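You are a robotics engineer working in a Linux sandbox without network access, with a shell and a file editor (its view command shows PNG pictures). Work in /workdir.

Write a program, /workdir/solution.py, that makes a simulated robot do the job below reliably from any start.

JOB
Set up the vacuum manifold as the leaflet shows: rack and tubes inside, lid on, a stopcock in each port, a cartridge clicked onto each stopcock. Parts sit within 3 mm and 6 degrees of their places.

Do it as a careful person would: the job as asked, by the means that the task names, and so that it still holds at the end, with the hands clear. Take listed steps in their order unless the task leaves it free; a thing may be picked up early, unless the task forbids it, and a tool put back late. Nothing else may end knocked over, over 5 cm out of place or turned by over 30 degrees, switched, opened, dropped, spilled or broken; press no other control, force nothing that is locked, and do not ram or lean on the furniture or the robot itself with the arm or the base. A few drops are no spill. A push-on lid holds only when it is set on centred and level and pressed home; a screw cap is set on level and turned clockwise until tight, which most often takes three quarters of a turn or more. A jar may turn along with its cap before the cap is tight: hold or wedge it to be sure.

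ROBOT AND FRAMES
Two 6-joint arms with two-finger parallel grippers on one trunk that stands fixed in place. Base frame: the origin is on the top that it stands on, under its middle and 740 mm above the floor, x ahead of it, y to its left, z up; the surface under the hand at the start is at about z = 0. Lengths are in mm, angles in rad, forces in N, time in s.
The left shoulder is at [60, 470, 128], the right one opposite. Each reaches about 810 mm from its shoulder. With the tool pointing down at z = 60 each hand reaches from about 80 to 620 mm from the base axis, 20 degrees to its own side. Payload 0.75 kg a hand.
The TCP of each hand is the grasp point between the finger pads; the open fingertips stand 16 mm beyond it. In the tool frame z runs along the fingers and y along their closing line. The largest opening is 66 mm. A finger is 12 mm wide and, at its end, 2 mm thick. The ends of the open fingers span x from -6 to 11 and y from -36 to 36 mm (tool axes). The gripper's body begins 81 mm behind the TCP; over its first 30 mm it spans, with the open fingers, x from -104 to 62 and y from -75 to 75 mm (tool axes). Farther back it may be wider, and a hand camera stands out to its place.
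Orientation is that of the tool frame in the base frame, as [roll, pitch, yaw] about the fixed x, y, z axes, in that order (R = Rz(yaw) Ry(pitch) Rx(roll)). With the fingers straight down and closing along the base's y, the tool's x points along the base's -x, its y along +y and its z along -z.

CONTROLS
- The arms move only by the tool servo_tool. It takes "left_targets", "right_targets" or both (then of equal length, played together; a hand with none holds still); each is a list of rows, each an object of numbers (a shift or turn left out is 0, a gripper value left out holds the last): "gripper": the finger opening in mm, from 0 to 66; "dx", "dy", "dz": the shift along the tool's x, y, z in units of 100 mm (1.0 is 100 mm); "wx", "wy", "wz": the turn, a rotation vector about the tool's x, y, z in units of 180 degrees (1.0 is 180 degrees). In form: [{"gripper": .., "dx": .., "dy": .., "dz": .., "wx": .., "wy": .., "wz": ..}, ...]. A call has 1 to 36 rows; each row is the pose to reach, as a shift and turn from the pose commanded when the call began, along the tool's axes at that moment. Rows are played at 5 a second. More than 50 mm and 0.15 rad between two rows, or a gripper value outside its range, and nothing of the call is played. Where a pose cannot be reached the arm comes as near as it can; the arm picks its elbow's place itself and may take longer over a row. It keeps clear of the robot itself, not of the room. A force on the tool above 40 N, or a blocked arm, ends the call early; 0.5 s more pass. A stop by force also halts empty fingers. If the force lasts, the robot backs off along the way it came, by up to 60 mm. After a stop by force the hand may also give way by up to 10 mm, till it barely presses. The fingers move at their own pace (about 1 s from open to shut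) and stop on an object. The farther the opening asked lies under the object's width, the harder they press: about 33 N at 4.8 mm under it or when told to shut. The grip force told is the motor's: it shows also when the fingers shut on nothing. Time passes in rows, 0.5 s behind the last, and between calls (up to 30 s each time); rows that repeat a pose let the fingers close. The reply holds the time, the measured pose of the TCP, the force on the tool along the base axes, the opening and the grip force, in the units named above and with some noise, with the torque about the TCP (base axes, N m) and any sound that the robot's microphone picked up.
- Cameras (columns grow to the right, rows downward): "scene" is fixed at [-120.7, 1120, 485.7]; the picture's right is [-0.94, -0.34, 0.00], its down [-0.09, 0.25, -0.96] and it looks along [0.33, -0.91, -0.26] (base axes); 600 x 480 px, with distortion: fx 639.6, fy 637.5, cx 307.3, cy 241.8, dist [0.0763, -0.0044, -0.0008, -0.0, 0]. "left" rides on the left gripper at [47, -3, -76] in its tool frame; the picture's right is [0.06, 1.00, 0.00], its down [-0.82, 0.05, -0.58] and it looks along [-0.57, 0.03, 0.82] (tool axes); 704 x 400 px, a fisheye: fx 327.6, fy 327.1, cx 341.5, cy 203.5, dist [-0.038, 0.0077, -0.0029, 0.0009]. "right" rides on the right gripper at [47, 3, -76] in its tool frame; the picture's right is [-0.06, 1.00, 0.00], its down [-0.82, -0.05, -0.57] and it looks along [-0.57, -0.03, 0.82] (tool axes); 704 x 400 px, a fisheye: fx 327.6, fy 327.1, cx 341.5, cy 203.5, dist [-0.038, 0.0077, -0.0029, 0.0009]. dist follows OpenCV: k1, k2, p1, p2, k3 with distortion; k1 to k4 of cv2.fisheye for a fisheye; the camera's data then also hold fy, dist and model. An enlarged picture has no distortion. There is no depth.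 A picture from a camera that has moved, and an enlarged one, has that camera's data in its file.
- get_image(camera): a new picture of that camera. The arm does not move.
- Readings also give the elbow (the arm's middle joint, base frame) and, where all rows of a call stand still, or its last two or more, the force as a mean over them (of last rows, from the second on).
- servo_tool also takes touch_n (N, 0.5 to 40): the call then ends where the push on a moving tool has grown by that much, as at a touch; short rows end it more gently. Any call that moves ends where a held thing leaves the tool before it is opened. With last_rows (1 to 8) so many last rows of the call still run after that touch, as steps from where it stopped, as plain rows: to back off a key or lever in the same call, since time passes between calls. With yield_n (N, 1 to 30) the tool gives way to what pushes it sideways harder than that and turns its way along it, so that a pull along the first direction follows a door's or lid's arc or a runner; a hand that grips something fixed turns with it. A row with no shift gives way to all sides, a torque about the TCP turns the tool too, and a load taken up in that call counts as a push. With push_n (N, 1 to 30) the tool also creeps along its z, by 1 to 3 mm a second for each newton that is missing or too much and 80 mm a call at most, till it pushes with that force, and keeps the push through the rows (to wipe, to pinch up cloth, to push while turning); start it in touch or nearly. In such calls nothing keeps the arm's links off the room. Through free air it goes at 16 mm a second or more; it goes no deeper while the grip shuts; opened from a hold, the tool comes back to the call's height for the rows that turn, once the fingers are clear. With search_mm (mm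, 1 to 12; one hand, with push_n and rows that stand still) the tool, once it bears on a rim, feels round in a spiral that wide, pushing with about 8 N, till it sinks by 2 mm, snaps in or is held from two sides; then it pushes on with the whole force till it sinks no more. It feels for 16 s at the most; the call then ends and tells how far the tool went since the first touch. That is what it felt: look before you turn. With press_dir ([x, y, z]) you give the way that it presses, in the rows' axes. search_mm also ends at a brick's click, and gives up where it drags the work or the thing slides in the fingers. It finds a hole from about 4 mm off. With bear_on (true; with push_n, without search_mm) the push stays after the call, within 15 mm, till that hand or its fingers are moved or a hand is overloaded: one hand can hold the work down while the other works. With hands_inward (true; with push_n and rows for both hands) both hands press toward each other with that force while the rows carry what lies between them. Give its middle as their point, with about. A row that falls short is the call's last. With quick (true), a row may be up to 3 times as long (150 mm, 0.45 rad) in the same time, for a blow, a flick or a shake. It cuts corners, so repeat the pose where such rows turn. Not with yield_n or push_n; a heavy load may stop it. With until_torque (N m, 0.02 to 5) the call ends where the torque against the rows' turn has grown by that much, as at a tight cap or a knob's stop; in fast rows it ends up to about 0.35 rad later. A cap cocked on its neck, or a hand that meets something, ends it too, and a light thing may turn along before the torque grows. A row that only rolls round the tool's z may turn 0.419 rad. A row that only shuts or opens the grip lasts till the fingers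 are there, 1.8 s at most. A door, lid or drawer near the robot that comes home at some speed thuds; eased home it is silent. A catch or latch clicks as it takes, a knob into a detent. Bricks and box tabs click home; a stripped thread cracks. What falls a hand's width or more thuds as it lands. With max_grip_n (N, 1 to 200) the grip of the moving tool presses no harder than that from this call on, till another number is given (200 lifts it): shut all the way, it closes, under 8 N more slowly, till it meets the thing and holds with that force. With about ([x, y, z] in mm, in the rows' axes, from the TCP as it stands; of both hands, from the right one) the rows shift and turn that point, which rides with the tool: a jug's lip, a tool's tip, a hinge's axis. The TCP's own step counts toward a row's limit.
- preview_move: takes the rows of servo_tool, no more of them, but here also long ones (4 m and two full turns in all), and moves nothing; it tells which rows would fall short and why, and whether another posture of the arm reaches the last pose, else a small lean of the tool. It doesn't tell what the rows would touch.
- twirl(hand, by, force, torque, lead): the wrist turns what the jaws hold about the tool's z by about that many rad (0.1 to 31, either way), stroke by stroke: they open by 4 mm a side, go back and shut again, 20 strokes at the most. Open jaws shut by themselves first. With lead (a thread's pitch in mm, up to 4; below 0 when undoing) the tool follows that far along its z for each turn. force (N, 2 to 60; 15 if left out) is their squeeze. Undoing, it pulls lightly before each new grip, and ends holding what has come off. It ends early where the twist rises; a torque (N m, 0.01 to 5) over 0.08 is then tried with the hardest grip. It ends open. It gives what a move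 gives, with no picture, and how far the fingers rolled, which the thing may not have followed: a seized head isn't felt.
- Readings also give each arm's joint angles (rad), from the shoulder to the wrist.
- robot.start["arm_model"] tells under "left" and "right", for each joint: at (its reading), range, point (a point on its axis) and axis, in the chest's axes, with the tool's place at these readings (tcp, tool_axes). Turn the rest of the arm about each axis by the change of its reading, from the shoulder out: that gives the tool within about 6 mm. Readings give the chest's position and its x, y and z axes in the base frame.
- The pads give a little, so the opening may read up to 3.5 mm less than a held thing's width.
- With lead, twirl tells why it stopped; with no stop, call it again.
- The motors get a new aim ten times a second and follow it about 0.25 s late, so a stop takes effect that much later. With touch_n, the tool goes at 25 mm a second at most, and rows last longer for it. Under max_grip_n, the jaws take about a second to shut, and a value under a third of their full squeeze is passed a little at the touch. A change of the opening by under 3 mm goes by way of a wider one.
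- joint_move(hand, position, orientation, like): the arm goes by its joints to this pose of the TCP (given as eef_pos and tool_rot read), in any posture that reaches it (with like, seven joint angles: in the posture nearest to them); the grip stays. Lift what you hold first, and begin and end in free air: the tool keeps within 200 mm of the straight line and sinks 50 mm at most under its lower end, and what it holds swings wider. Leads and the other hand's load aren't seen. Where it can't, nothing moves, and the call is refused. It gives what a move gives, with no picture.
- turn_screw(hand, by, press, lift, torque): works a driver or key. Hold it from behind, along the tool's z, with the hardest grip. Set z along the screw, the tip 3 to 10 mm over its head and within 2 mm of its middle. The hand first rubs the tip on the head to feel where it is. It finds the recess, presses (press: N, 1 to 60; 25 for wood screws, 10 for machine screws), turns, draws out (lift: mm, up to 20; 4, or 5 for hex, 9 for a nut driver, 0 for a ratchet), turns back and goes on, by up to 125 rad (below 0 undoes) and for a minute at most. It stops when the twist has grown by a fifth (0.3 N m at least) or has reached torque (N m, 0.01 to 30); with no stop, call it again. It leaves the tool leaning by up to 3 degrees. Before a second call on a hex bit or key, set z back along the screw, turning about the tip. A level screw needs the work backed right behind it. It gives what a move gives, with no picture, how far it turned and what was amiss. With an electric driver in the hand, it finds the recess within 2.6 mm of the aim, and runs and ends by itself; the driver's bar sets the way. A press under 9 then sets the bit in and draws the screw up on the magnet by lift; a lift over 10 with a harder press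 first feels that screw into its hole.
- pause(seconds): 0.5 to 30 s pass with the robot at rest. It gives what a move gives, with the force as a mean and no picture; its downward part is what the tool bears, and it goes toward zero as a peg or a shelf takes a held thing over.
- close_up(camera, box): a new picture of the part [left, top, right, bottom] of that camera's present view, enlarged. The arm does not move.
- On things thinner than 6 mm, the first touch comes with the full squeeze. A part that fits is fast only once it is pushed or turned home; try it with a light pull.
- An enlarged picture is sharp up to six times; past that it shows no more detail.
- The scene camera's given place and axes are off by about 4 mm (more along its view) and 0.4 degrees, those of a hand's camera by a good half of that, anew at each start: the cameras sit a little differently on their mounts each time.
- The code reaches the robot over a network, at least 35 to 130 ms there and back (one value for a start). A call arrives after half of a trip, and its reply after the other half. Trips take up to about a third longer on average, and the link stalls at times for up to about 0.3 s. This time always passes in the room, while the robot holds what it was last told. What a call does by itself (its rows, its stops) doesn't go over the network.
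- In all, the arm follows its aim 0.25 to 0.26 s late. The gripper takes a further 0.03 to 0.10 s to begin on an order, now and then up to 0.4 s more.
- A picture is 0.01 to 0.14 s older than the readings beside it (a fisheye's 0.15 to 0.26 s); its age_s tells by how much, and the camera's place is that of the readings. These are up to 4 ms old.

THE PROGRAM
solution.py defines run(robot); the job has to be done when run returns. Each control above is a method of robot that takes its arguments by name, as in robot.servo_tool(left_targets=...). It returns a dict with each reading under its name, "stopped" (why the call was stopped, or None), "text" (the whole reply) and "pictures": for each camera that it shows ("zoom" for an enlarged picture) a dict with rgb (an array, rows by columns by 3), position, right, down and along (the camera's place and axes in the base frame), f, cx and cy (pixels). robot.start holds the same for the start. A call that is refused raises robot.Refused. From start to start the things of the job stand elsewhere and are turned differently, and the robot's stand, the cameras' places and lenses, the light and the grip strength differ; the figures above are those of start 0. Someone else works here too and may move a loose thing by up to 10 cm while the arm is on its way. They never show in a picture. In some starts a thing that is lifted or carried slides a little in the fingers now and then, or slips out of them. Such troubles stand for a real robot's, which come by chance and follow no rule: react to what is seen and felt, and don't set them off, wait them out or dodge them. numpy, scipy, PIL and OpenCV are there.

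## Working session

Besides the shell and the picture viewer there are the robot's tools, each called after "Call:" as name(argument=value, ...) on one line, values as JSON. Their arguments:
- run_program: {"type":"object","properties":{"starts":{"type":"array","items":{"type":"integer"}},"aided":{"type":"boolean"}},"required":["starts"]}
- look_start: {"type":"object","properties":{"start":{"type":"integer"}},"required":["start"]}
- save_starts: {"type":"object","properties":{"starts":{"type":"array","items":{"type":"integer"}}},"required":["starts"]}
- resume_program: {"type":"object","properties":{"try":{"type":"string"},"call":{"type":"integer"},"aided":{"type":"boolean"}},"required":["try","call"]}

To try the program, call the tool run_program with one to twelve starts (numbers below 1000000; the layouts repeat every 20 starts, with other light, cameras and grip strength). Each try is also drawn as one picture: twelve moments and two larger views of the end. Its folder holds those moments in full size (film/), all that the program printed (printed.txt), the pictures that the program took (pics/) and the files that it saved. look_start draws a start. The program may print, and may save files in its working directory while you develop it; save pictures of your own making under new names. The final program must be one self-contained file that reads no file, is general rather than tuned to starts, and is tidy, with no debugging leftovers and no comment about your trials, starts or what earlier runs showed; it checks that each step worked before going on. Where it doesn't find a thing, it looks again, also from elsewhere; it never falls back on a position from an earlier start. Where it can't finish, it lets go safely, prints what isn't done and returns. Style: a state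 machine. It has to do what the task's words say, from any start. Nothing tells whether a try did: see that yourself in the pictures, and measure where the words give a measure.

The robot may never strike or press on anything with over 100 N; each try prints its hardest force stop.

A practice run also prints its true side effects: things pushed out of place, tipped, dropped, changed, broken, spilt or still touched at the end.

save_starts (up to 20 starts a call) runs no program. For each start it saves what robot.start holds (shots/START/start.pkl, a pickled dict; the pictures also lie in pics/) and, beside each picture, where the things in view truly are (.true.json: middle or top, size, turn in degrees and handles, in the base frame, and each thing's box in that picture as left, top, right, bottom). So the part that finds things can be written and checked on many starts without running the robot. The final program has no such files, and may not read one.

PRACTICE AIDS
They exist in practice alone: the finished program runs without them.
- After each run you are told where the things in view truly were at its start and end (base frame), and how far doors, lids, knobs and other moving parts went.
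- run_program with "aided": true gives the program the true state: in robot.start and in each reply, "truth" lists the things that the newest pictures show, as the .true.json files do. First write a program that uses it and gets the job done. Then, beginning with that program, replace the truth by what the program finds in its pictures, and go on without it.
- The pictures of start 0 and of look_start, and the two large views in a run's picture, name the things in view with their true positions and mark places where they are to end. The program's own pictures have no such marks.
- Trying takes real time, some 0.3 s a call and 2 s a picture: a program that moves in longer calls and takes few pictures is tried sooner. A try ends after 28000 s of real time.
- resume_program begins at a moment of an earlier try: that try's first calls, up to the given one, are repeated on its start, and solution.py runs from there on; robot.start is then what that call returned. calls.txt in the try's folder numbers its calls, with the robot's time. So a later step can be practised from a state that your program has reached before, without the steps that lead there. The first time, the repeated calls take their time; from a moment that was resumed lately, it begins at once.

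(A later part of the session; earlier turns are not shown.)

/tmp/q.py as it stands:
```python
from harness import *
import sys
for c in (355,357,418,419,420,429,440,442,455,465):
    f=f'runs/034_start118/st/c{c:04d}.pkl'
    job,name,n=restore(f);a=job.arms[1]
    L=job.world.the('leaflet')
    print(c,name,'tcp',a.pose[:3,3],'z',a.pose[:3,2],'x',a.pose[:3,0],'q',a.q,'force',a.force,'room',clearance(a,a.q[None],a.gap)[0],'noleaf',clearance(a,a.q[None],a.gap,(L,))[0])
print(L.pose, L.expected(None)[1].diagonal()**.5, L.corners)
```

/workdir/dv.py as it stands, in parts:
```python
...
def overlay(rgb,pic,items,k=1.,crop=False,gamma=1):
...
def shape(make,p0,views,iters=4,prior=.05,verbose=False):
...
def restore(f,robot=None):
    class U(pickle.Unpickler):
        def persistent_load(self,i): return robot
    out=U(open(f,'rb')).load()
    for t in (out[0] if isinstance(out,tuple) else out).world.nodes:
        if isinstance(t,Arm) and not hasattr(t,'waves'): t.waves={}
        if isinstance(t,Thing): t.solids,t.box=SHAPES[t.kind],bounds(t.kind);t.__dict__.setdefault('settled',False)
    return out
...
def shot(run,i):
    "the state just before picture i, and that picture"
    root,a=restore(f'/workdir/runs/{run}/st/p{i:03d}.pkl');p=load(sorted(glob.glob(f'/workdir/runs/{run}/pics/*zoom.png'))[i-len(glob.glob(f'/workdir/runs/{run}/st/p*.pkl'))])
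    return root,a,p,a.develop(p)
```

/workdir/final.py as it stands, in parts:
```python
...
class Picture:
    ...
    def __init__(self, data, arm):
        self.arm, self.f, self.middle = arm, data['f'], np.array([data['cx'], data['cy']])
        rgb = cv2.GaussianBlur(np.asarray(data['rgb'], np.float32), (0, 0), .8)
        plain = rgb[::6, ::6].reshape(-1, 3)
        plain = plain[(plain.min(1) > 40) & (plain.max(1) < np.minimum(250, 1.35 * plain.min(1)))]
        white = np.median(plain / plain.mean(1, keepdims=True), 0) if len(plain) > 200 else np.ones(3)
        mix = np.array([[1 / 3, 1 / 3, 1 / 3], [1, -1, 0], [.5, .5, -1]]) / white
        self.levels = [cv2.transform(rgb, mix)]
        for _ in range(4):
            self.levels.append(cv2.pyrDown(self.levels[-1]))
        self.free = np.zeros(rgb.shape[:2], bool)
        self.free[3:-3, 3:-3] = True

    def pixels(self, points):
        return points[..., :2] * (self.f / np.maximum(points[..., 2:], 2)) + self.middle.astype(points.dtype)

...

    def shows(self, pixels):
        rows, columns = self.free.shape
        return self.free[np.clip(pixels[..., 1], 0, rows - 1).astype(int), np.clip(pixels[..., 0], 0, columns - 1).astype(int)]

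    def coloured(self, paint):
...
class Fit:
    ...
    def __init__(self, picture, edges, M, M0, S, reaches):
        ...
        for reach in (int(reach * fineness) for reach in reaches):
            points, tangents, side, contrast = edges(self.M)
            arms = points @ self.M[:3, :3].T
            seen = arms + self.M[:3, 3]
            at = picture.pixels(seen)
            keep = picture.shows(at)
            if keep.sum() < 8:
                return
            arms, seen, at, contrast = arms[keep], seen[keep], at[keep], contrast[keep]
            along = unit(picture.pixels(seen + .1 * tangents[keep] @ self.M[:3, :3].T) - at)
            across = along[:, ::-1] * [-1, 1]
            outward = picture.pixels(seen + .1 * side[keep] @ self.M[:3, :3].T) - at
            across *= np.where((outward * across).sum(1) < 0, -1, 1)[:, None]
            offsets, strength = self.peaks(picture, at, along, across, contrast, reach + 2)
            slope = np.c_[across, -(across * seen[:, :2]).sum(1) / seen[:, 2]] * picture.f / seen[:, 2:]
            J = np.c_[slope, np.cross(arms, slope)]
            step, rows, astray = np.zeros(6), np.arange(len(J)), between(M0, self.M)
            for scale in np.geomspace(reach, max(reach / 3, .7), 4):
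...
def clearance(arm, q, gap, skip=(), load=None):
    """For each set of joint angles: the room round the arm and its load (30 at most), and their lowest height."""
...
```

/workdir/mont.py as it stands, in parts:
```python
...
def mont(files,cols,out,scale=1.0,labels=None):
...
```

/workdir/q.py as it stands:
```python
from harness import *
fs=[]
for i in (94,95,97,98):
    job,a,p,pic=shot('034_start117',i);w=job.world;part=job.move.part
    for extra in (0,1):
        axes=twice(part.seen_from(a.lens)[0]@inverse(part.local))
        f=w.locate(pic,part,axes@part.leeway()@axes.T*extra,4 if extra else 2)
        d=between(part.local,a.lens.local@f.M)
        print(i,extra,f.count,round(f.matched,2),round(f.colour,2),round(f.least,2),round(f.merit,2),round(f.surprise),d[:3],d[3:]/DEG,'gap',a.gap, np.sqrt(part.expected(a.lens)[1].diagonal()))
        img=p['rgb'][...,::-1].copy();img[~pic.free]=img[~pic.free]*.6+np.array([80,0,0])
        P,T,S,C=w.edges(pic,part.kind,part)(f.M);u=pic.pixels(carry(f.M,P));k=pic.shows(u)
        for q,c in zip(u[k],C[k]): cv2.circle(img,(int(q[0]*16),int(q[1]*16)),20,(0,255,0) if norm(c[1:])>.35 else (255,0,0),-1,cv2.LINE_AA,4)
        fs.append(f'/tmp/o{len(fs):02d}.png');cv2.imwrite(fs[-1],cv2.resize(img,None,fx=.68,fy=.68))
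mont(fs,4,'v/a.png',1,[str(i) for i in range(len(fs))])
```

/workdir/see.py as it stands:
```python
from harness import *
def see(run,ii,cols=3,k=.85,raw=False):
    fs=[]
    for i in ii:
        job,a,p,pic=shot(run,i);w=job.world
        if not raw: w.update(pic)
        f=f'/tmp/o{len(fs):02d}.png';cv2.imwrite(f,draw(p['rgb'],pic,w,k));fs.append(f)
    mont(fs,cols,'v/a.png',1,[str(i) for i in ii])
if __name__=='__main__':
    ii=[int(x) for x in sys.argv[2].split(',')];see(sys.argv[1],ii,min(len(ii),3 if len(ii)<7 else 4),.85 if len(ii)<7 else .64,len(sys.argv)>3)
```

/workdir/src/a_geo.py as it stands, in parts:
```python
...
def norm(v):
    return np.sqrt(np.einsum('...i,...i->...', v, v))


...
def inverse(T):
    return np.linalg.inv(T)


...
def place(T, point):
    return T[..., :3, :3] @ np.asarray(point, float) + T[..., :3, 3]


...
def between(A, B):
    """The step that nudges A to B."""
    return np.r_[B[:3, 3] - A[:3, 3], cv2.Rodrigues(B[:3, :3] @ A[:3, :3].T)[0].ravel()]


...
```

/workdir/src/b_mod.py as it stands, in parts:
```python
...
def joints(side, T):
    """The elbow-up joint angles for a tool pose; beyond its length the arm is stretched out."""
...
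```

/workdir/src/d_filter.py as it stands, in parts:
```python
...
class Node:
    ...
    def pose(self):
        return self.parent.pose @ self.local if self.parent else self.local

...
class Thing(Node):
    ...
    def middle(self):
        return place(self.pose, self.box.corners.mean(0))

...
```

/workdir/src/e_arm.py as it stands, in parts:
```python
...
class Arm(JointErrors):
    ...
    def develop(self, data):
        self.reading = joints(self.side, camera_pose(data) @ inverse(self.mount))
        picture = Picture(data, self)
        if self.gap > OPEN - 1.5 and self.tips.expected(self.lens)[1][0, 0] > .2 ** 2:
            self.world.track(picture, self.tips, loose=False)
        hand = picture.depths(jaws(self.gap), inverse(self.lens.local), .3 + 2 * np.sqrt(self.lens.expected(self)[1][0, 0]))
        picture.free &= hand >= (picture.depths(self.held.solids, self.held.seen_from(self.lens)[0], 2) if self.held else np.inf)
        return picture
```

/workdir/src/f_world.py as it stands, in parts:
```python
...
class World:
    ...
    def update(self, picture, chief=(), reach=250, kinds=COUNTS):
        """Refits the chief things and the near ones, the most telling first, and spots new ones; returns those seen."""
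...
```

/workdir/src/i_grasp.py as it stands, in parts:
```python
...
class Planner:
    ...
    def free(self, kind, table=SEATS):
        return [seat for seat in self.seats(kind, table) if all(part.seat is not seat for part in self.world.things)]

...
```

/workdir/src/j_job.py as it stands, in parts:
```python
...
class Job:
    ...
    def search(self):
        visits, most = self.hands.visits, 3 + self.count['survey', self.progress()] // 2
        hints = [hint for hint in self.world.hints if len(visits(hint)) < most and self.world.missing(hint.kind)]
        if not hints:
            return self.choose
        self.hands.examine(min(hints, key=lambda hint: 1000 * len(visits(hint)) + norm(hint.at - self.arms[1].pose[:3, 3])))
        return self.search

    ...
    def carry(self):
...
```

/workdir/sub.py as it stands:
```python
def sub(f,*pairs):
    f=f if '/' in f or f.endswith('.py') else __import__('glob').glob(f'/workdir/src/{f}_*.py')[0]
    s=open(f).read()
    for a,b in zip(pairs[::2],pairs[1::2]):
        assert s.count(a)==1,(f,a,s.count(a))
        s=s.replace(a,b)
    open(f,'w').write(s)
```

View /workdir/v/a.png

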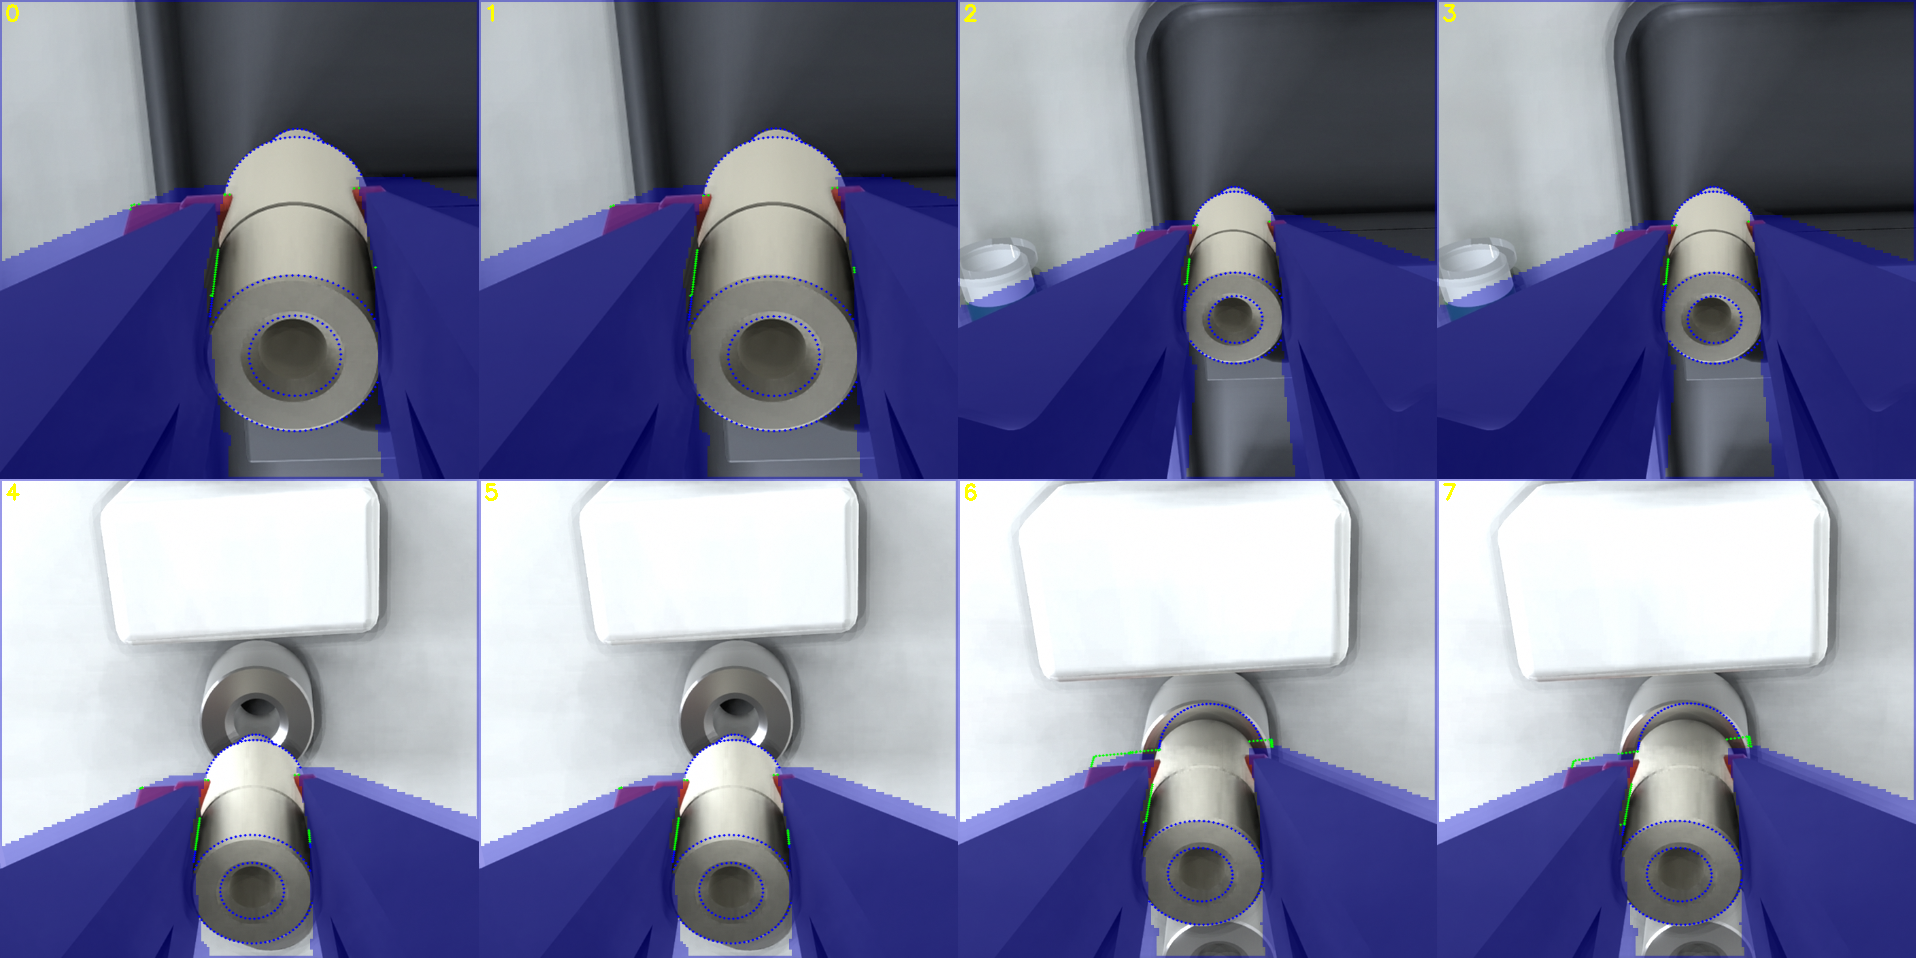

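```bash
cd /workdir; cat > /tmp/e.py <<'EOF'
from sub import sub
sub('c','''        self.free[3:-3, 3:-3] = True
''','''        self.free[3:-3, 3:-3] = True
        self.apart = self.free.copy()  # from the fingers
''','''    def shows(self, pixels):
        rows, columns = self.free.shape
        return self.free[np.clip(pixels[..., 1], 0, rows - 1).astype(int), np.clip(pixels[..., 0], 0, columns - 1).astype(int)]
''','''    def shows(self, pixels, apart=False):
        rows, columns = self.free.shape
        at = np.clip(pixels[..., 1], 0, rows - 1).astype(int), np.clip(pixels[..., 0], 0, columns - 1).astype(int)
        return (self.apart if apart else self.free)[at]
''','''            arms, seen, at, contrast = arms[keep], seen[keep], at[keep], contrast[keep]
''','''            arms, seen, at = arms[keep], seen[keep], at[keep]
            contrast = contrast[keep] * picture.shows(at, True)[:, None]
''')
sub('e','''        picture.free &= hand >=''','''        picture.apart &= np.isinf(hand)
        picture.free &= hand >=''')
EOF
python /tmp/e.py; python q.py; cat > q2.py <<'EOF'
from harness import *
job,name,n=restore('runs/034_start116/st/c0511.pkl');w=job.world
for t in w.things:
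    if not(t.seat and t.seat.final): print(t.kind,t.middle,t.pose[:3,2],t.misses,t.seat)
print([s.pose[:3,3] for s in job.planner.free('cartridge')])
EOF
python q2.py; grep -v TEXT runs/034_start116/log.txt | grep -E "== cartr|FOUND" | cut -c1-200
```

```text
94 0 214 0.66 0.66 0.39 0.71 2 [-1.38 -0.73 -0.16] [ 0.94 -0.04  0.23] gap 11.5 [0.98 1.62 1.55 0.06 0.04 0.05]
94 1 217 0.7 0.7 0.44 0.73 0 [-1.49 -0.77  0.31] [ 0.92  0.26 -0.01] gap 11.5 [0.98 1.62 1.55 0.06 0.04 0.05]
95 0 159 0.76 0.76 0.61 0.73 0 [-1.2  -0.87 -0.54] [ 1.49 -0.1   0.72] gap 11.5 [4.14 3.89 3.3  0.2  0.19 0.2 ]
95 1 158 0.74 0.74 0.58 0.73 0 [-1.12 -0.86 -0.76] [ 1.47 -0.14  0.65] gap 11.5 [4.14 3.89 3.3  0.2  0.19 0.2 ]
97 0 194 0.69 0.69 0.44 0.73 0 [-1.5  -0.68  0.12] [ 0.56 -0.25 -0.17] gap 11.5 [4.14 3.89 3.3  0.2  0.19 0.2 ]
97 1 195 0.69 0.69 0.45 0.73 0 [-1.52 -0.68  0.17] [ 0.56 -0.23 -0.22] gap 11.5 [4.14 3.89 3.3  0.2  0.19 0.2 ]
98 0 228 0.44 0.04 0.03 0.5 0 [ 1.77  0.69 -0.56] [-1.96  4.71 -3.36] gap 11.5 [4.14 3.89 3.3  0.2  0.19 0.2 ]
98 1 225 0.46 0.04 0.03 0.52 0 [ 1.91  0.68 -0.7 ] [-2.02  4.76 -5.8 ] gap 11.5 [4.14 3.89 3.3  0.2  0.19 0.2 ]
parts tray [ 339.19 -271.15   15.41] [-0.  0.  1.] 0 None
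tube tray [338.99 275.61  18.32] [-0. -0.  1.] 0 None
leaflet [604.02  -2.41 130.89] [ 0. -0.  1.] 0 None
tank [192.18   2.82  60.3 ] [-0. -0.  1.] 0 None
cartridge [ 582.87 -505.2    -6.84] [-0.68  0.26  0.68] 0 None
[array([172.55,  82.98, 160.91])]
FOUND [1, 1, 1, 1, 1, 1, 6, 6, 6]
c390 p127 976s choose == cartridge at (650.4 -327.1 8.2) right cost 13.3 tilt 78 seat (0.0 0.0 28.7) cpu7 
c414 p134 1038s choose == cartridge at (408.5 -107.8 8.6) right cost 10.0 tilt 78 seat (0.0 0.0 28.7) cpu5 
c439 p141 1101s choose == cartridge at (391.5 -333.3 13.2) right cost 5.0 tilt 55 seat (0.0 0.0 28.7) 
c463 p148 1162s choose == cartridge at (304.7 -224.2 12.6) right cost 5.5 tilt 65 seat (0.0 0.0 28.7) 
c487 p155 1222s choose == cartridge at (482.1 -484.3 8.4) right cost 6.6 tilt 78 seat (0.0 0.0 28.7) 
```

View /workdir/runs/034_start116/film.png

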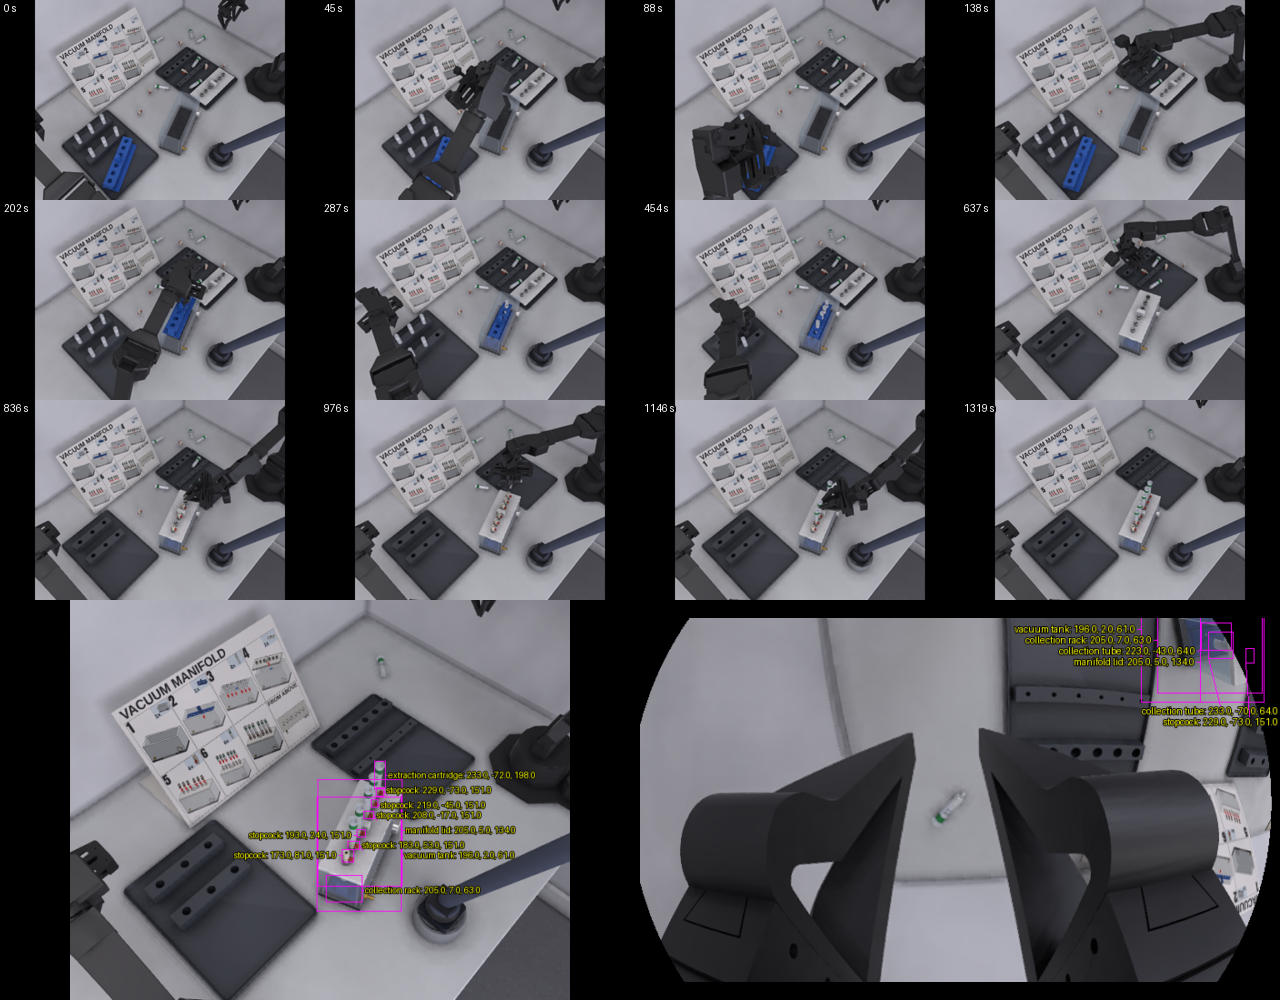

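```bash
cd /workdir; cat > hist.py <<'EOF'
"when loose small parts got implausible poses"
from harness import *
for run in sys.argv[1:]:
    d=f'runs/{run}';prev={};o=[]
    for f in sorted(glob.glob(d+'/st/p*.pkl')):
        job,a=restore(f);w=job.world
        for t in w.things:
            if t.kind in MARKS and not t.parent:
                c=np.concatenate([s.corners for s in t.solids]);low=carry(t.pose,c)[:,2].min();tilt=np.arccos(t.pose[2,2])/DEG
                bad=low<-4 or low>20 or (t.kind=='cartridge' and 8<tilt and abs(tilt-90)>14)
                key=t.rows.start
                if bad and not prev.get(key): o.append(f'p{int(f[-7:-4])-1} {t.kind[:4]} {t.middle.round()} low{low:.0f} tilt{tilt:.0f}')
                prev[key]=bad
    print(run,o,flush=True)
EOF
python hist.py $(ls runs | grep -E '^03[34]'); grep -v TEXT runs/034_start119/log.txt | grep -B2 -A5 '^!!' | cut -c1-200 | head -70
```

```text
033_start106 ['p9 stop [ 470. -522.   14.] low-5 tilt1', 'p9 cart [ 388. -502.    5.] low-5 tilt89', 'p10 stop [ 506. -540.   12.] low-6 tilt1', 'p19 stop [ 196. -262.   12.] low-7 tilt1', 'p48 stop [ 507. -540.   14.] low-4 tilt1', 'p262 cart [ 546. -263.   21.] low3 tilt105']
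033_start109 ['p31 cart [ 258. -265.   36.] low1 tilt142', 'p157 cart [ 275. -275.   19.] low-0 tilt106']
033_start110 ['p100 stop [ 321. -481.   14.] low-4 tilt0']
033_start111 ['p14 cart [ 515. -307.   17.] low-2 tilt105', 'p16 cart [ 416. -408.    1.] low-25 tilt49']
033_start112 ['p13 cart [ 318. -290.   66.] low28 tilt157']
033_start113 []
033_start114 ['p13 cart [ 657. -297.    4.] low-6 tilt87']
033_start115 []
034_start116 ['p13 cart [ 582. -503.   -8.] low-35 tilt46']
034_start117 ['p13 stop [  89. -228.    3.] low-4 tilt92', 'p107 stop [185.  36.  14.] low-5 tilt1', 'p112 stop [  89. -227.    3.] low-4 tilt91']
034_start118 ['p11 cart [ 312. -350.   57.] low22 tilt143']
034_start119 ['p15 cart [ 442. -258.   58.] low22 tilt144', 'p17 stop [446. -39.  14.] low-5 tilt2', 'p86 stop [448. -44.  14.] low-5 tilt0', 'p88 cart [495. -13.   5.] low-4 tilt88', 'p210 cart [ 391. -234.  -10.] low-41 tilt37', 'p218 cart [ 445. -274.   47.] low11 tilt148', 'p225 cart [ 442. -259.   57.] low23 tilt137', 'p231 cart [ 471. -260.   35.] low5 tilt41', 'p232 cart [ 449. -264.   43.] low6 tilt8']
034_start120 ['p9 cart [  34. -109.   61.] low27 tilt139']
034_start121 []
034_start122 ['p8 cart [ 385. -425.    2.] low-6 tilt88', 'p9 stop [ 453. -464.   12.] low-7 tilt1', 'p10 stop [ 327. -244.   13.] low-5 tilt1', 'p14 stop [418. -26.  15.] low-4 tilt3', 'p15 cart [415.  45.   3.] low-6 tilt87', 'p16 cart [302.  58.   3.] low-6 tilt88', 'p17 stop [ 136. -308.   -0.] low-7 tilt94', 'p17 stop [ 128. -288.   12.] low-6 tilt1', 'p18 cart [ 482. -135.    3.] low-5 tilt88']
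034_start123 []
c423 p139 1056s approach (-2.6 2.7 71.4)(-0.3 -0.1 -0.3) gap 25.5 cartr+9 cartr+9
c427 p140 1059s close_in (-1.3 1.2 26.3)(-0.3 0.1 -0.2) gap 25.5 cartr+9 cartr+9
!! grasp: the fingers missed the cartridge
c429 p141 1064s grasp (3.8 4.5 11.8)(-1.1 0.5 0.1) gap 0.1 
c431 p141 1070s recover 
c433 p141 1070s search 
c433 p141 1070s choose == cartridge at (495.3 -13.1 8.2) right cost 10.3 tilt 65 seat (0.0 0.0 28.7) cpu6 
c433 p141 1082s approach (-1.2 -5.3 71.1)(-0.1 -0.1 -0.1) gap 25.9 cartr+9 cartr+9
--
c509 p164 1260s choose == cartridge at (442.5 -261.7 59.6) right cost 4.6 tilt 78 seat (0.0 0.0 28.7) 
c509 p164 1276s approach (0.4 -0.4 71.4)(-0.4 -0.2 0.0) gap 65.4 cartr-3(c0.0l0.1s4) cartr-3(c0.0l0.1s3) pT+8
!! miss: the cartridge did not show where it was
c514 p166 1283s miss pT+6 cartr-3(c0.2l0.2s14)
c516 p167 1283s recover 
c516 p167 1289s search pT+8
c518 p168 1293s search 
c520 p169 1296s search 
--
c639 p211 1582s choose == cartridge at (390.8 -234.1 -10.0) right cost 18.4 tilt 75 seat (423.7 -4.3 9.5) RELAY cpu7 
c639 p211 1596s approach (-0.8 -0.3 72.2)(-0.2 0.0 -0.2) gap 65.9 cartr-1(c0.0l0.1s4) pT+8 cartr-2(c0.0l0.1s0)
!! miss: the cartridge did not show where it was
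c643 p213 1599s miss pT+7 cartr-2(c0.1l0.1s0)
c645 p214 1599s recover 
c645 p214 1605s search 
c647 p215 1609s search pT+8
c649 p216 1612s search 
--
c655 p219 1619s choose == cartridge at (444.7 -273.8 47.2) right cost 7.9 tilt 78 seat (0.0 0.0 28.7) 
c655 p219 1630s approach (-0.8 -2.4 71.4)(-0.2 -0.0 0.3) gap 65.9 pT+7 cartr-3(c0.0l0.1s2) pT-6(c0.6l0.2s1) cartr-3(c0.0l0.1s3)
!! miss: the cartridge did not show where it was
c659 p221 1637s miss pT+6 cartr-3(c0.3l0.1s12)
c661 p222 1637s recover 
c661 p222 1641s search pT+6
c663 p223 1646s search pT+8
c665 p224 1649s search pT+9
--
c669 p226 1653s choose == cartridge at (442.0 -259.3 57.0) right cost 6.3 tilt 78 seat (0.0 0.0 28.7) 
c669 p226 1661s approach (0.2 1.1 69.1)(-0.1 -0.0 0.3) gap 65.9 cartr-3(c0.0l0.1s2) pT+9 cartr-3(c0.0l0.1s4) pT+9
!! miss: the cartridge did not show where it was
c672 p228 1667s miss pT+8 cartr-2(c0.0l0.1s2)
c674 p229 1667s recover 
c674 p229 1671s search pT+8
c676 p230 1678s search pT+7
c678 p231 1683s search pT+8
--
c680 p232 1683s choose == cartridge at (470.6 -260.3 34.6) right cost 5.3 tilt 35 seat (0.0 0.0 28.7) 
c680 p232 1688s approach (0.2 2.0 71.0)(-0.1 -0.1 -0.1) gap 65.9 cartr-4(c0.4l0.1s3) cartr+9 cartr-4(c0.0l0.1s1)
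!! miss: the cartridge did not show where it was
c684 p234 1693s miss cartr+10 cartr-3(c0.0l0.2s1)
c686 p235 1693s recover 
c686 p235 1693s search 
c686 p235 1693s choose == cartridge at (449.1 -264.5 43.3) right cost 4.2 tilt 35 seat (0.0 0.0 28.7) 
c686 p235 1701s approach (7.7 2.9 70.1)(-3.1 5.6 -1.9) gap 25.7 cartr+8
```

```bash
cd /workdir; cat > q.py <<'EOF'
from harness import *
fs=[];L=[('034_start116',13),('034_start119',15),('034_start119',210),('034_start119',218),('034_start119',225),('034_start119',231),('034_start119',232),('034_start119',235),('034_start120',9),('034_start118',11),('033_start111',16),('033_start112',13)]
for run,i in L:
    job,a,p,pic=shot(run,i);job2,a2=restore(f'runs/{run}/st/p{i+1:03d}.pkl')
    old={t.rows.start:t.pose for t in job.world.things};items=[]
    for t in job2.world.things:
        if t.kind=='cartridge' and not t.parent and (t.rows.start not in old or norm(between(old[t.rows.start],t.pose)[3:])>.2 or i==235) and abs(np.arccos(t.pose[2,2])/DEG-90)>14:
            job.world.update(pic,(),380);items.append((t.solids,inverse(a.lens.pose)@t.pose,(0,0,255)))
    img=overlay(p['rgb'],pic,items[:1],2.,False)
    if items:
        u=pic.pixels(place(items[0][1],(0,0,45)))*2;x,y=np.clip(u.astype(int)-220,0,img.shape[0]-440);img=img[y:y+440,x:x+440]
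    fs.append(f'/tmp/o{len(fs):02d}.png');cv2.imwrite(fs[-1],cv2.resize(img,(440,440)))
mont(fs,4,'v/a.png',1,[f'{r[-3:]} {i}' for r,i in L])
EOF
python q.py
```

```text
(no output)
```

View /workdir/v/a.png

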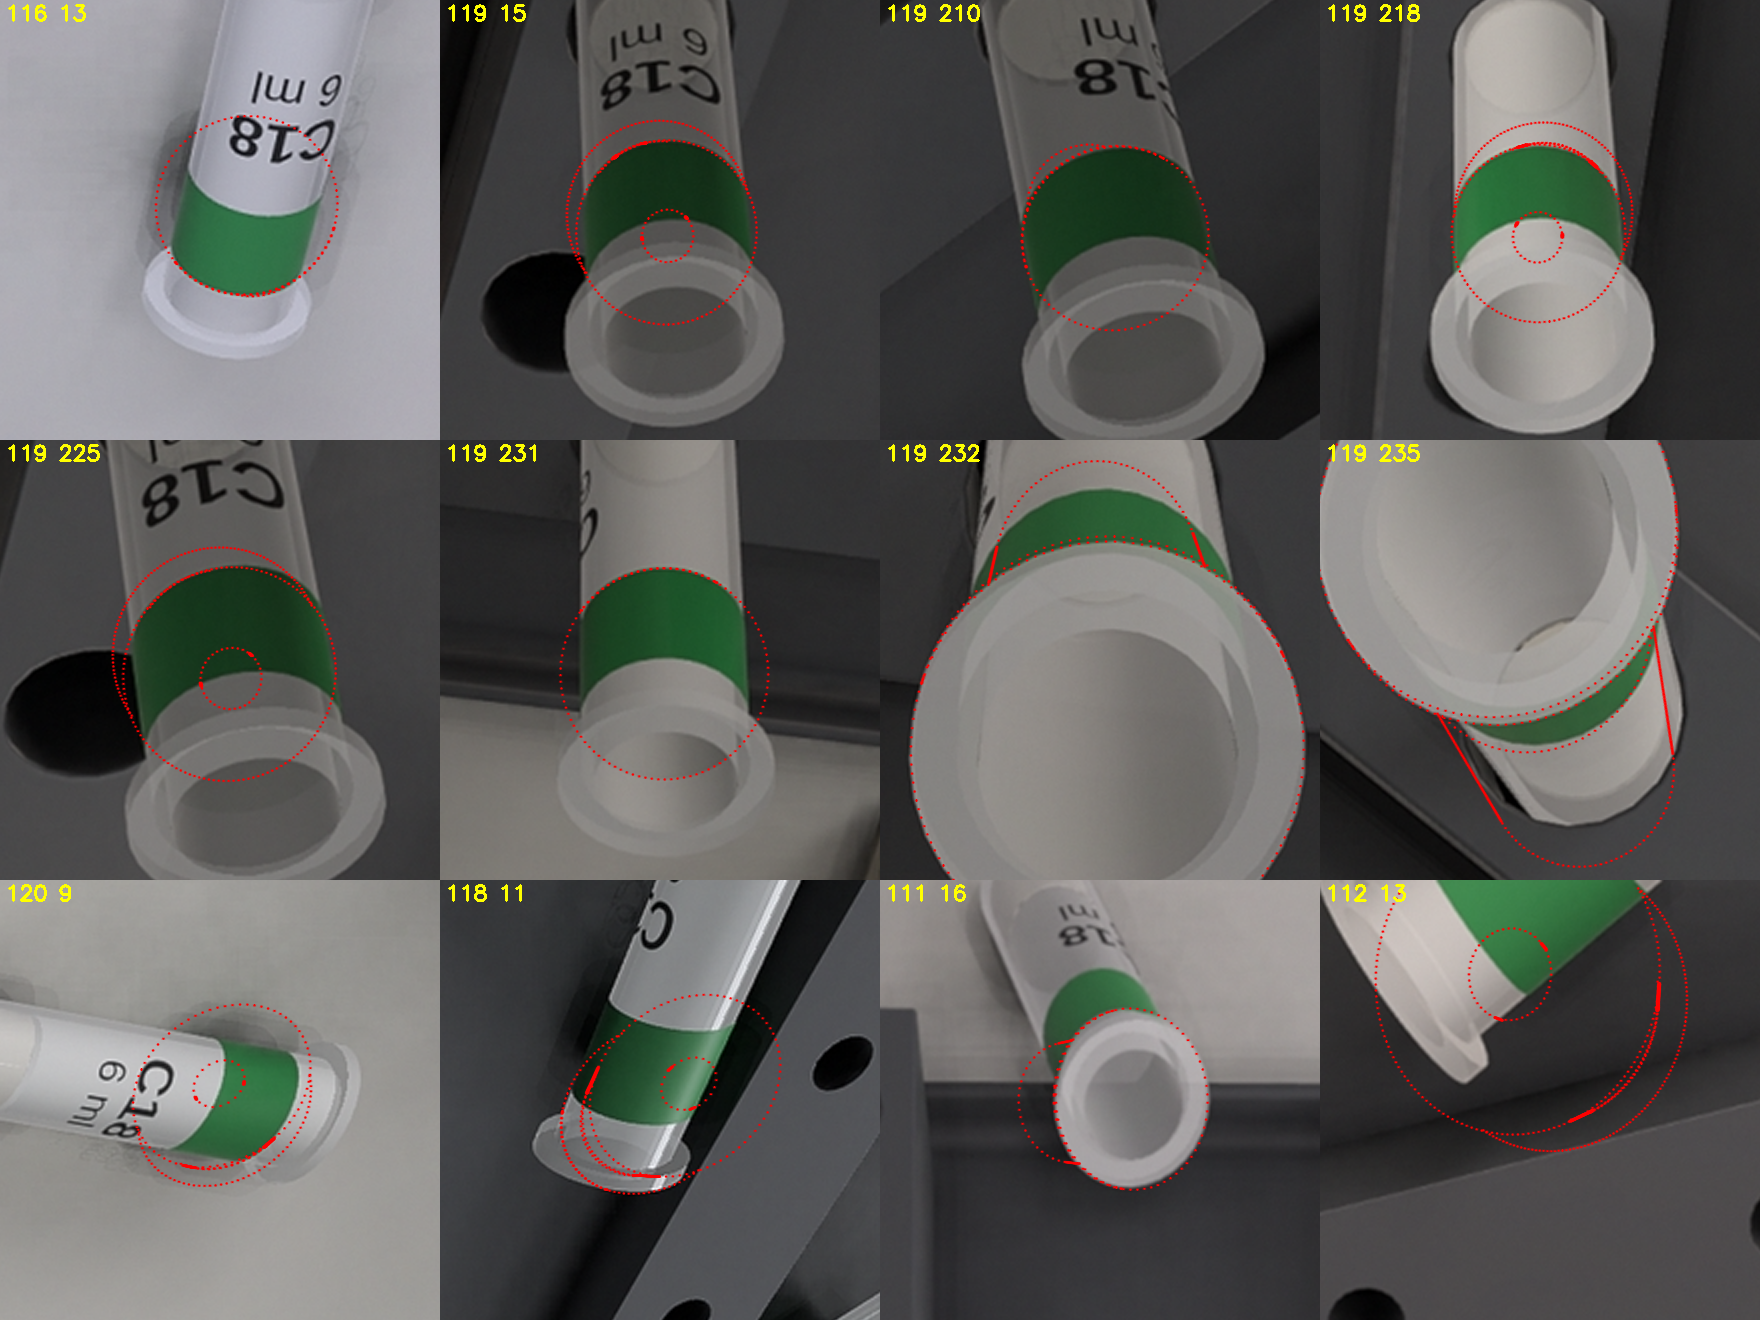

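```bash
cd /workdir; cat idset.py idtest.py; ls -la ids*.pkl
```

```text
"collects the calls of identify with no small part known"
from harness import *
cases=[]
for run in sys.argv[2:]:
    run=run if '_' in run else '032_start'+run
    import re
    end=int([l.split() for l in open(f'runs/{run}/log.txt') if ' inspect' in l][0][1][1:])
    for i in range(8,end):
        job,a,p,pic=shot(run,i);w=job.world
        if pic.f<600: continue
        w.spot=lambda p:[];w.update(pic,(),380);del w.spot
        w.things=[t for t in w.things if t.kind not in MARKS];w.hints=[];rays=[]
        w.identify=lambda pic,kind,ray:rays.append((kind,ray));w.spot(pic);del w.identify
        if rays: cases.append((run,i,a.reading,[n.local for n in w.nodes],rays))
pickle.dump(cases,open(sys.argv[1],'wb'));print(len(cases),sum(len(c[-1]) for c in cases))
from harness import *
import dv
def work(files,out,tag):
  res={};t0=time.process_time()
  for f in files:
    for run,i,_,loc,rays in pickle.load(open(f,'rb')):
        job,a,p,pic=shot(run,i);w=job.world
        for n,l in zip(w.nodes,loc): n.local=l
        w.things=[t for t in w.things if t.kind not in MARKS]
        w.enter=lambda pic,kind,fit:fit
        for k,(kind,ray) in enumerate(rays):
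            fit=w.identify(pic,kind,ray);res[run,i,k,kind]=(fit.merit,fit.matched,fit.M,a.lens.pose@fit.M) if fit else None
  pickle.dump(res,open(out,'wb'));print(tag,'cpu per call',round((time.process_time()-t0)/len(res),2))
if __name__=='__main__':
    tag=sys.argv[1]
    if len(sys.argv)>2: work([f'ids{sys.argv[2]}.pkl'],f'/tmp/id_{tag}_{sys.argv[2]}.pkl',tag);raise SystemExit
    al={}
    for f in glob.glob('/tmp/id_*.pkl'): al.setdefault(f.split('_')[1],{}).update(pickle.load(open(f,'rb')))
    best={k:max((r[k] for r in al.values() if r.get(k)),key=lambda v:v[0],default=None) for k in al[tag]}
    for t,r in sorted(al.items()):
      o=t
      for kind in MARKS:
        ks=[k for k in best if k[3]==kind and k in r];same=lambda k:norm(place(r[k][3],bounds(kind).corners.mean(0))-place(best[k][3],bounds(kind).corners.mean(0)))<7 and r[k][3][:3,2]@best[k][3][:3,2]>.95
        o+=f' | {kind} {len(ks)} findable {sum(bool(best[k]) for k in ks)} right {sum(bool(r[k]) and same(k) for k in ks)} wrong {sum(bool(r[k]) and not same(k) for k in ks)}'
      print(o)
    pickle.dump((al,best),open('/tmp/idall.pk','wb'))
-rw-r--r-- 1 agent agent 188003 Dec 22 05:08 idsA.pkl
-rw-r--r-- 1 agent agent 207150 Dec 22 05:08 idsB.pkl
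```

```bash
cd /workdir; cat > q.py <<'EOF'
from harness import *
import re
for d in sorted(glob.glob('runs/03[34]*')):
    L=[l for l in open(d+'/log.txt') if re.match(r'c\d+ p\d+',l)]
    for l,l2 in zip(L,L[1:]):
        w=l.split()
        if w[3] in('approach','close_in','grasp') and '(' in l:
            v=np.array([float(x) for x in re.search(r'\(([^)]*)\)',l).group(1).split()])-(0,0,{'approach':70,'close_in':25,'grasp':0}[w[3]])
            if w[3]=='grasp' and norm(v)>3.2 or w[3]=='close_in' and norm(v)>7:
                job,name,n=restore(f'{d}/st/c{int(l2.split()[0][1:]):04d}.pkl');m=job.move
                if not m or d.endswith('118'): continue
                a=m.arm;near=sorted(((clearance(a,a.q[None],m.opening,[u for u in job.world.things if u is not t])[0,0],t.kind) for t in job.world.things if t is not m.part))[:2]
                print(d[5:],l[:70].strip(),m.part.kind,m.part.middle.round(),[(round(r,1),k) for r,k in near],'F',a.force)
EOF
python q.py
```

```text
033_start106 c861 p265 2113s grasp (-3.0 -0.0 -2.1)(-0.1 -0.6 -0.2) gap 14.1 cartridge [ 547. -264.   22.] [(np.float64(7.5), 'parts tray'), (np.float64(9.4), 'leaflet')] F [-1.4  0.  -0.3]
033_start111 c566 p180 1447s close_in (-4.7 7.4 23.2)(-0.8 -1.3 -1.7) gap 26.0 cpu6 cartridge [342.  74. 198.] [(np.float64(30.0), 'cartridge'), (np.float64(30.0), 'cartridge')] F [0.2 0.5 0.9]
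033_start111 c569 p182 1458s grasp (2.4 -1.6 1.5)(1.4 0.2 1.3) gap 14.2 cartr*+7 st cartridge [343.  77. 199.] [(np.float64(28.7), 'cartridge'), (np.float64(30.0), 'cartridge')] F [0.4 2.1 0.8]
033_start112 c711 p194 1736s grasp (-3.1 0.2 1.2)(-0.3 -0.2 -0.2) gap 13.8 cartridge [ 668. -418.   11.] [(np.float64(3.4), 'cartridge'), (np.float64(3.4), 'cartridge')] F [ 4.9 -0.3  1.6]
033_start114 c609 p191 1602s grasp (1.5 -0.2 3.0)(0.5 0.2 0.0) gap 14.0 cartridge [489.  -1.   6.] [(np.float64(4.4), 'cartridge'), (np.float64(4.4), 'cartridge')] F [ 3.2 -2.2  1.5]
034_start119 c429 p141 1064s grasp (3.8 4.5 11.8)(-1.1 0.5 0.1) gap 0.1 cartridge [495. -13.   8.] [(np.float64(14.6), 'cartridge'), (np.float64(14.6), 'cartridge')] F [-0.6  0.1  2.9]
034_start119 c575 p186 1436s grasp (2.6 -0.1 2.3)(-0.1 0.1 0.2) gap 13.8 cartridge [423. -36.   9.] [(np.float64(7.3), 'cartridge'), (np.float64(7.3), 'cartridge')] F [-1.1 -0.9 -0.3]
034_start120 c229 p76 601s grasp (-3.4 -0.6 -1.2)(0.4 -0.5 -0.4) gap 13.2 rack*+8 t rack [296.  15.  63.] [(np.float64(5.5), 'tank'), (np.float64(10.7), 'tube')] F [-0.8 -1.2 -0.5]
```

```bash
cd /workdir; cat > q.py <<'EOF'
from harness import *
for c in (427,429,431):
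    job,name,n=restore(f'runs/034_start119/st/c{c:04d}.pkl');m=job.move;a=m.arm
    print(name,'tcp',a.pose[:3,3],'z',a.pose[:3,2],'x',a.pose[:3,0],'q',a.q,'cmd-read',a.command-a.reading,a.force,clearance(a,a.q[None],m.opening,[m.part]))
    T=m.part.pose@m.grip;q=joints(a.side,T);print('  goal',T[:3,3],q,clearance(a,q[None],m.opening,[m.part]),clearance(a,q[None],m.opening,[m.part,job.world.the('leaflet')]))
print(job.world.the('leaflet').pose)
EOF
python q.py; grep -v TEXT runs/034_start119/log.txt | grep -A9 '^c423 p139' | cut -c1-200;  grep -v TEXT runs/034_start119/log.txt | grep -A7 '^c433 p141.*appr' | cut -c1-200; python see.py 034_start119 139,140,141
```

```text
close_in tcp [495.55 -40.98  90.78] z [ 0.08  0.23 -0.97] x [ 0.47 -0.87 -0.17] q [ 0.74  0.87  0.67  0.12  1.39 -1.32] cmd-read [ 0.01 -0.02 -0.01  0.    0.    0.  ] [1.2 1.7 0.9] [[30.   71.48]]
  goal [497.98 -23.26  21.56] [ 0.76  0.99  0.66  0.12  1.27 -1.33] [[2.32 2.32]] [[2.32 2.32]]
grasp tcp [497.24 -30.13  47.08] z [ 0.08  0.23 -0.97] x [ 0.48 -0.86 -0.17] q [ 0.75  0.94  0.69  0.12  1.3  -1.33] cmd-read [ 0.   -0.02 -0.02  0.    0.01  0.  ] [3.1 2.4 1.1] [[25.71 27.78]]
  goal [497.87 -23.3   21.7 ] [ 0.76  0.99  0.67  0.12  1.27 -1.33] [[2.46 2.46]] [[2.46 2.46]]
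recover tcp [498.77 -21.15  34.09] z [ 0.09  0.24 -0.97] x [ 0.48 -0.86 -0.18] q [ 0.76  0.97  0.67  0.12  1.27 -1.33] cmd-read [-0.   -0.01 -0.01  0.    0.   -0.  ] [-0.6  0.1  2.9] [[14.61 14.61]]
  goal [497.87 -23.3   21.7 ] [ 0.76  0.99  0.67  0.12  1.27 -1.33] [[2.46 2.46]] [[2.46 2.46]]
[[ -0.01   1.    -0.   525.86]
 [ -1.    -0.01  -0.    -6.25]
 [ -0.     0.     1.     0.02]
 [  0.     0.     0.     1.  ]]
c423 p139 1040s choose == cartridge at (495.5 -13.0 7.9) right cost 10.4 tilt 78 seat (0.0 0.0 28.7) cpu7 
c423 p139 1056s approach (-2.6 2.7 71.4)(-0.3 -0.1 -0.3) gap 25.5 cartr+9 cartr+9
c427 p140 1059s close_in (-1.3 1.2 26.3)(-0.3 0.1 -0.2) gap 25.5 cartr+9 cartr+9
!! grasp: the fingers missed the cartridge
c429 p141 1064s grasp (3.8 4.5 11.8)(-1.1 0.5 0.1) gap 0.1 
c431 p141 1070s recover 
c433 p141 1070s search 
c433 p141 1070s choose == cartridge at (495.3 -13.1 8.2) right cost 10.3 tilt 65 seat (0.0 0.0 28.7) cpu6 
c433 p141 1082s approach (-1.2 -5.3 71.1)(-0.1 -0.1 -0.1) gap 25.9 cartr+9 cartr+9
c437 p142 1085s close_in (-1.7 0.3 26.6)(-0.1 -0.2 -0.2) gap 25.9 cartr+9 cartr+9
c439 p143 1090s grasp (1.5 0.2 0.1)(-0.3 0.1 -0.1) gap 13.6 
c433 p141 1082s approach (-1.2 -5.3 71.1)(-0.1 -0.1 -0.1) gap 25.9 cartr+9 cartr+9
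c437 p142 1085s close_in (-1.7 0.3 26.6)(-0.1 -0.2 -0.2) gap 25.9 cartr+9 cartr+9
c439 p143 1090s grasp (1.5 0.2 0.1)(-0.3 0.1 -0.1) gap 13.6 
c441 p143 1095s lift (1.3 -0.3 0.5)(-0.1 0.1 0.3) gap 13.6 cartr*+8 cartr+6
c443 p144 1101s carry (1.2 0.9 26.7)(-0.0 0.2 0.1) cartr*+7 stopc+8 lid+6 stopc+7 stopc-6(c0.6l0.5s0) stopc+7
c445 p145 1105s align (0.4 1.2 17.0)(0.1 0.1 0.1) cartr*+8 stopc+7 stopc+7 lid+7 stopc+8 stopc-5(c0.5l0.4s0)
c447 p146 1116s insert (-0.8 -1.0 4.7)(-0.7 0.1 -0.0) 
c451 p146 1120s press (0.2 1.4 0.2)(-0.3 -0.5 -0.5) cartr*+8 stopc+7 stopc+8 lid+7 stopc-3(c0.3l0.3s0) stopc+6
```

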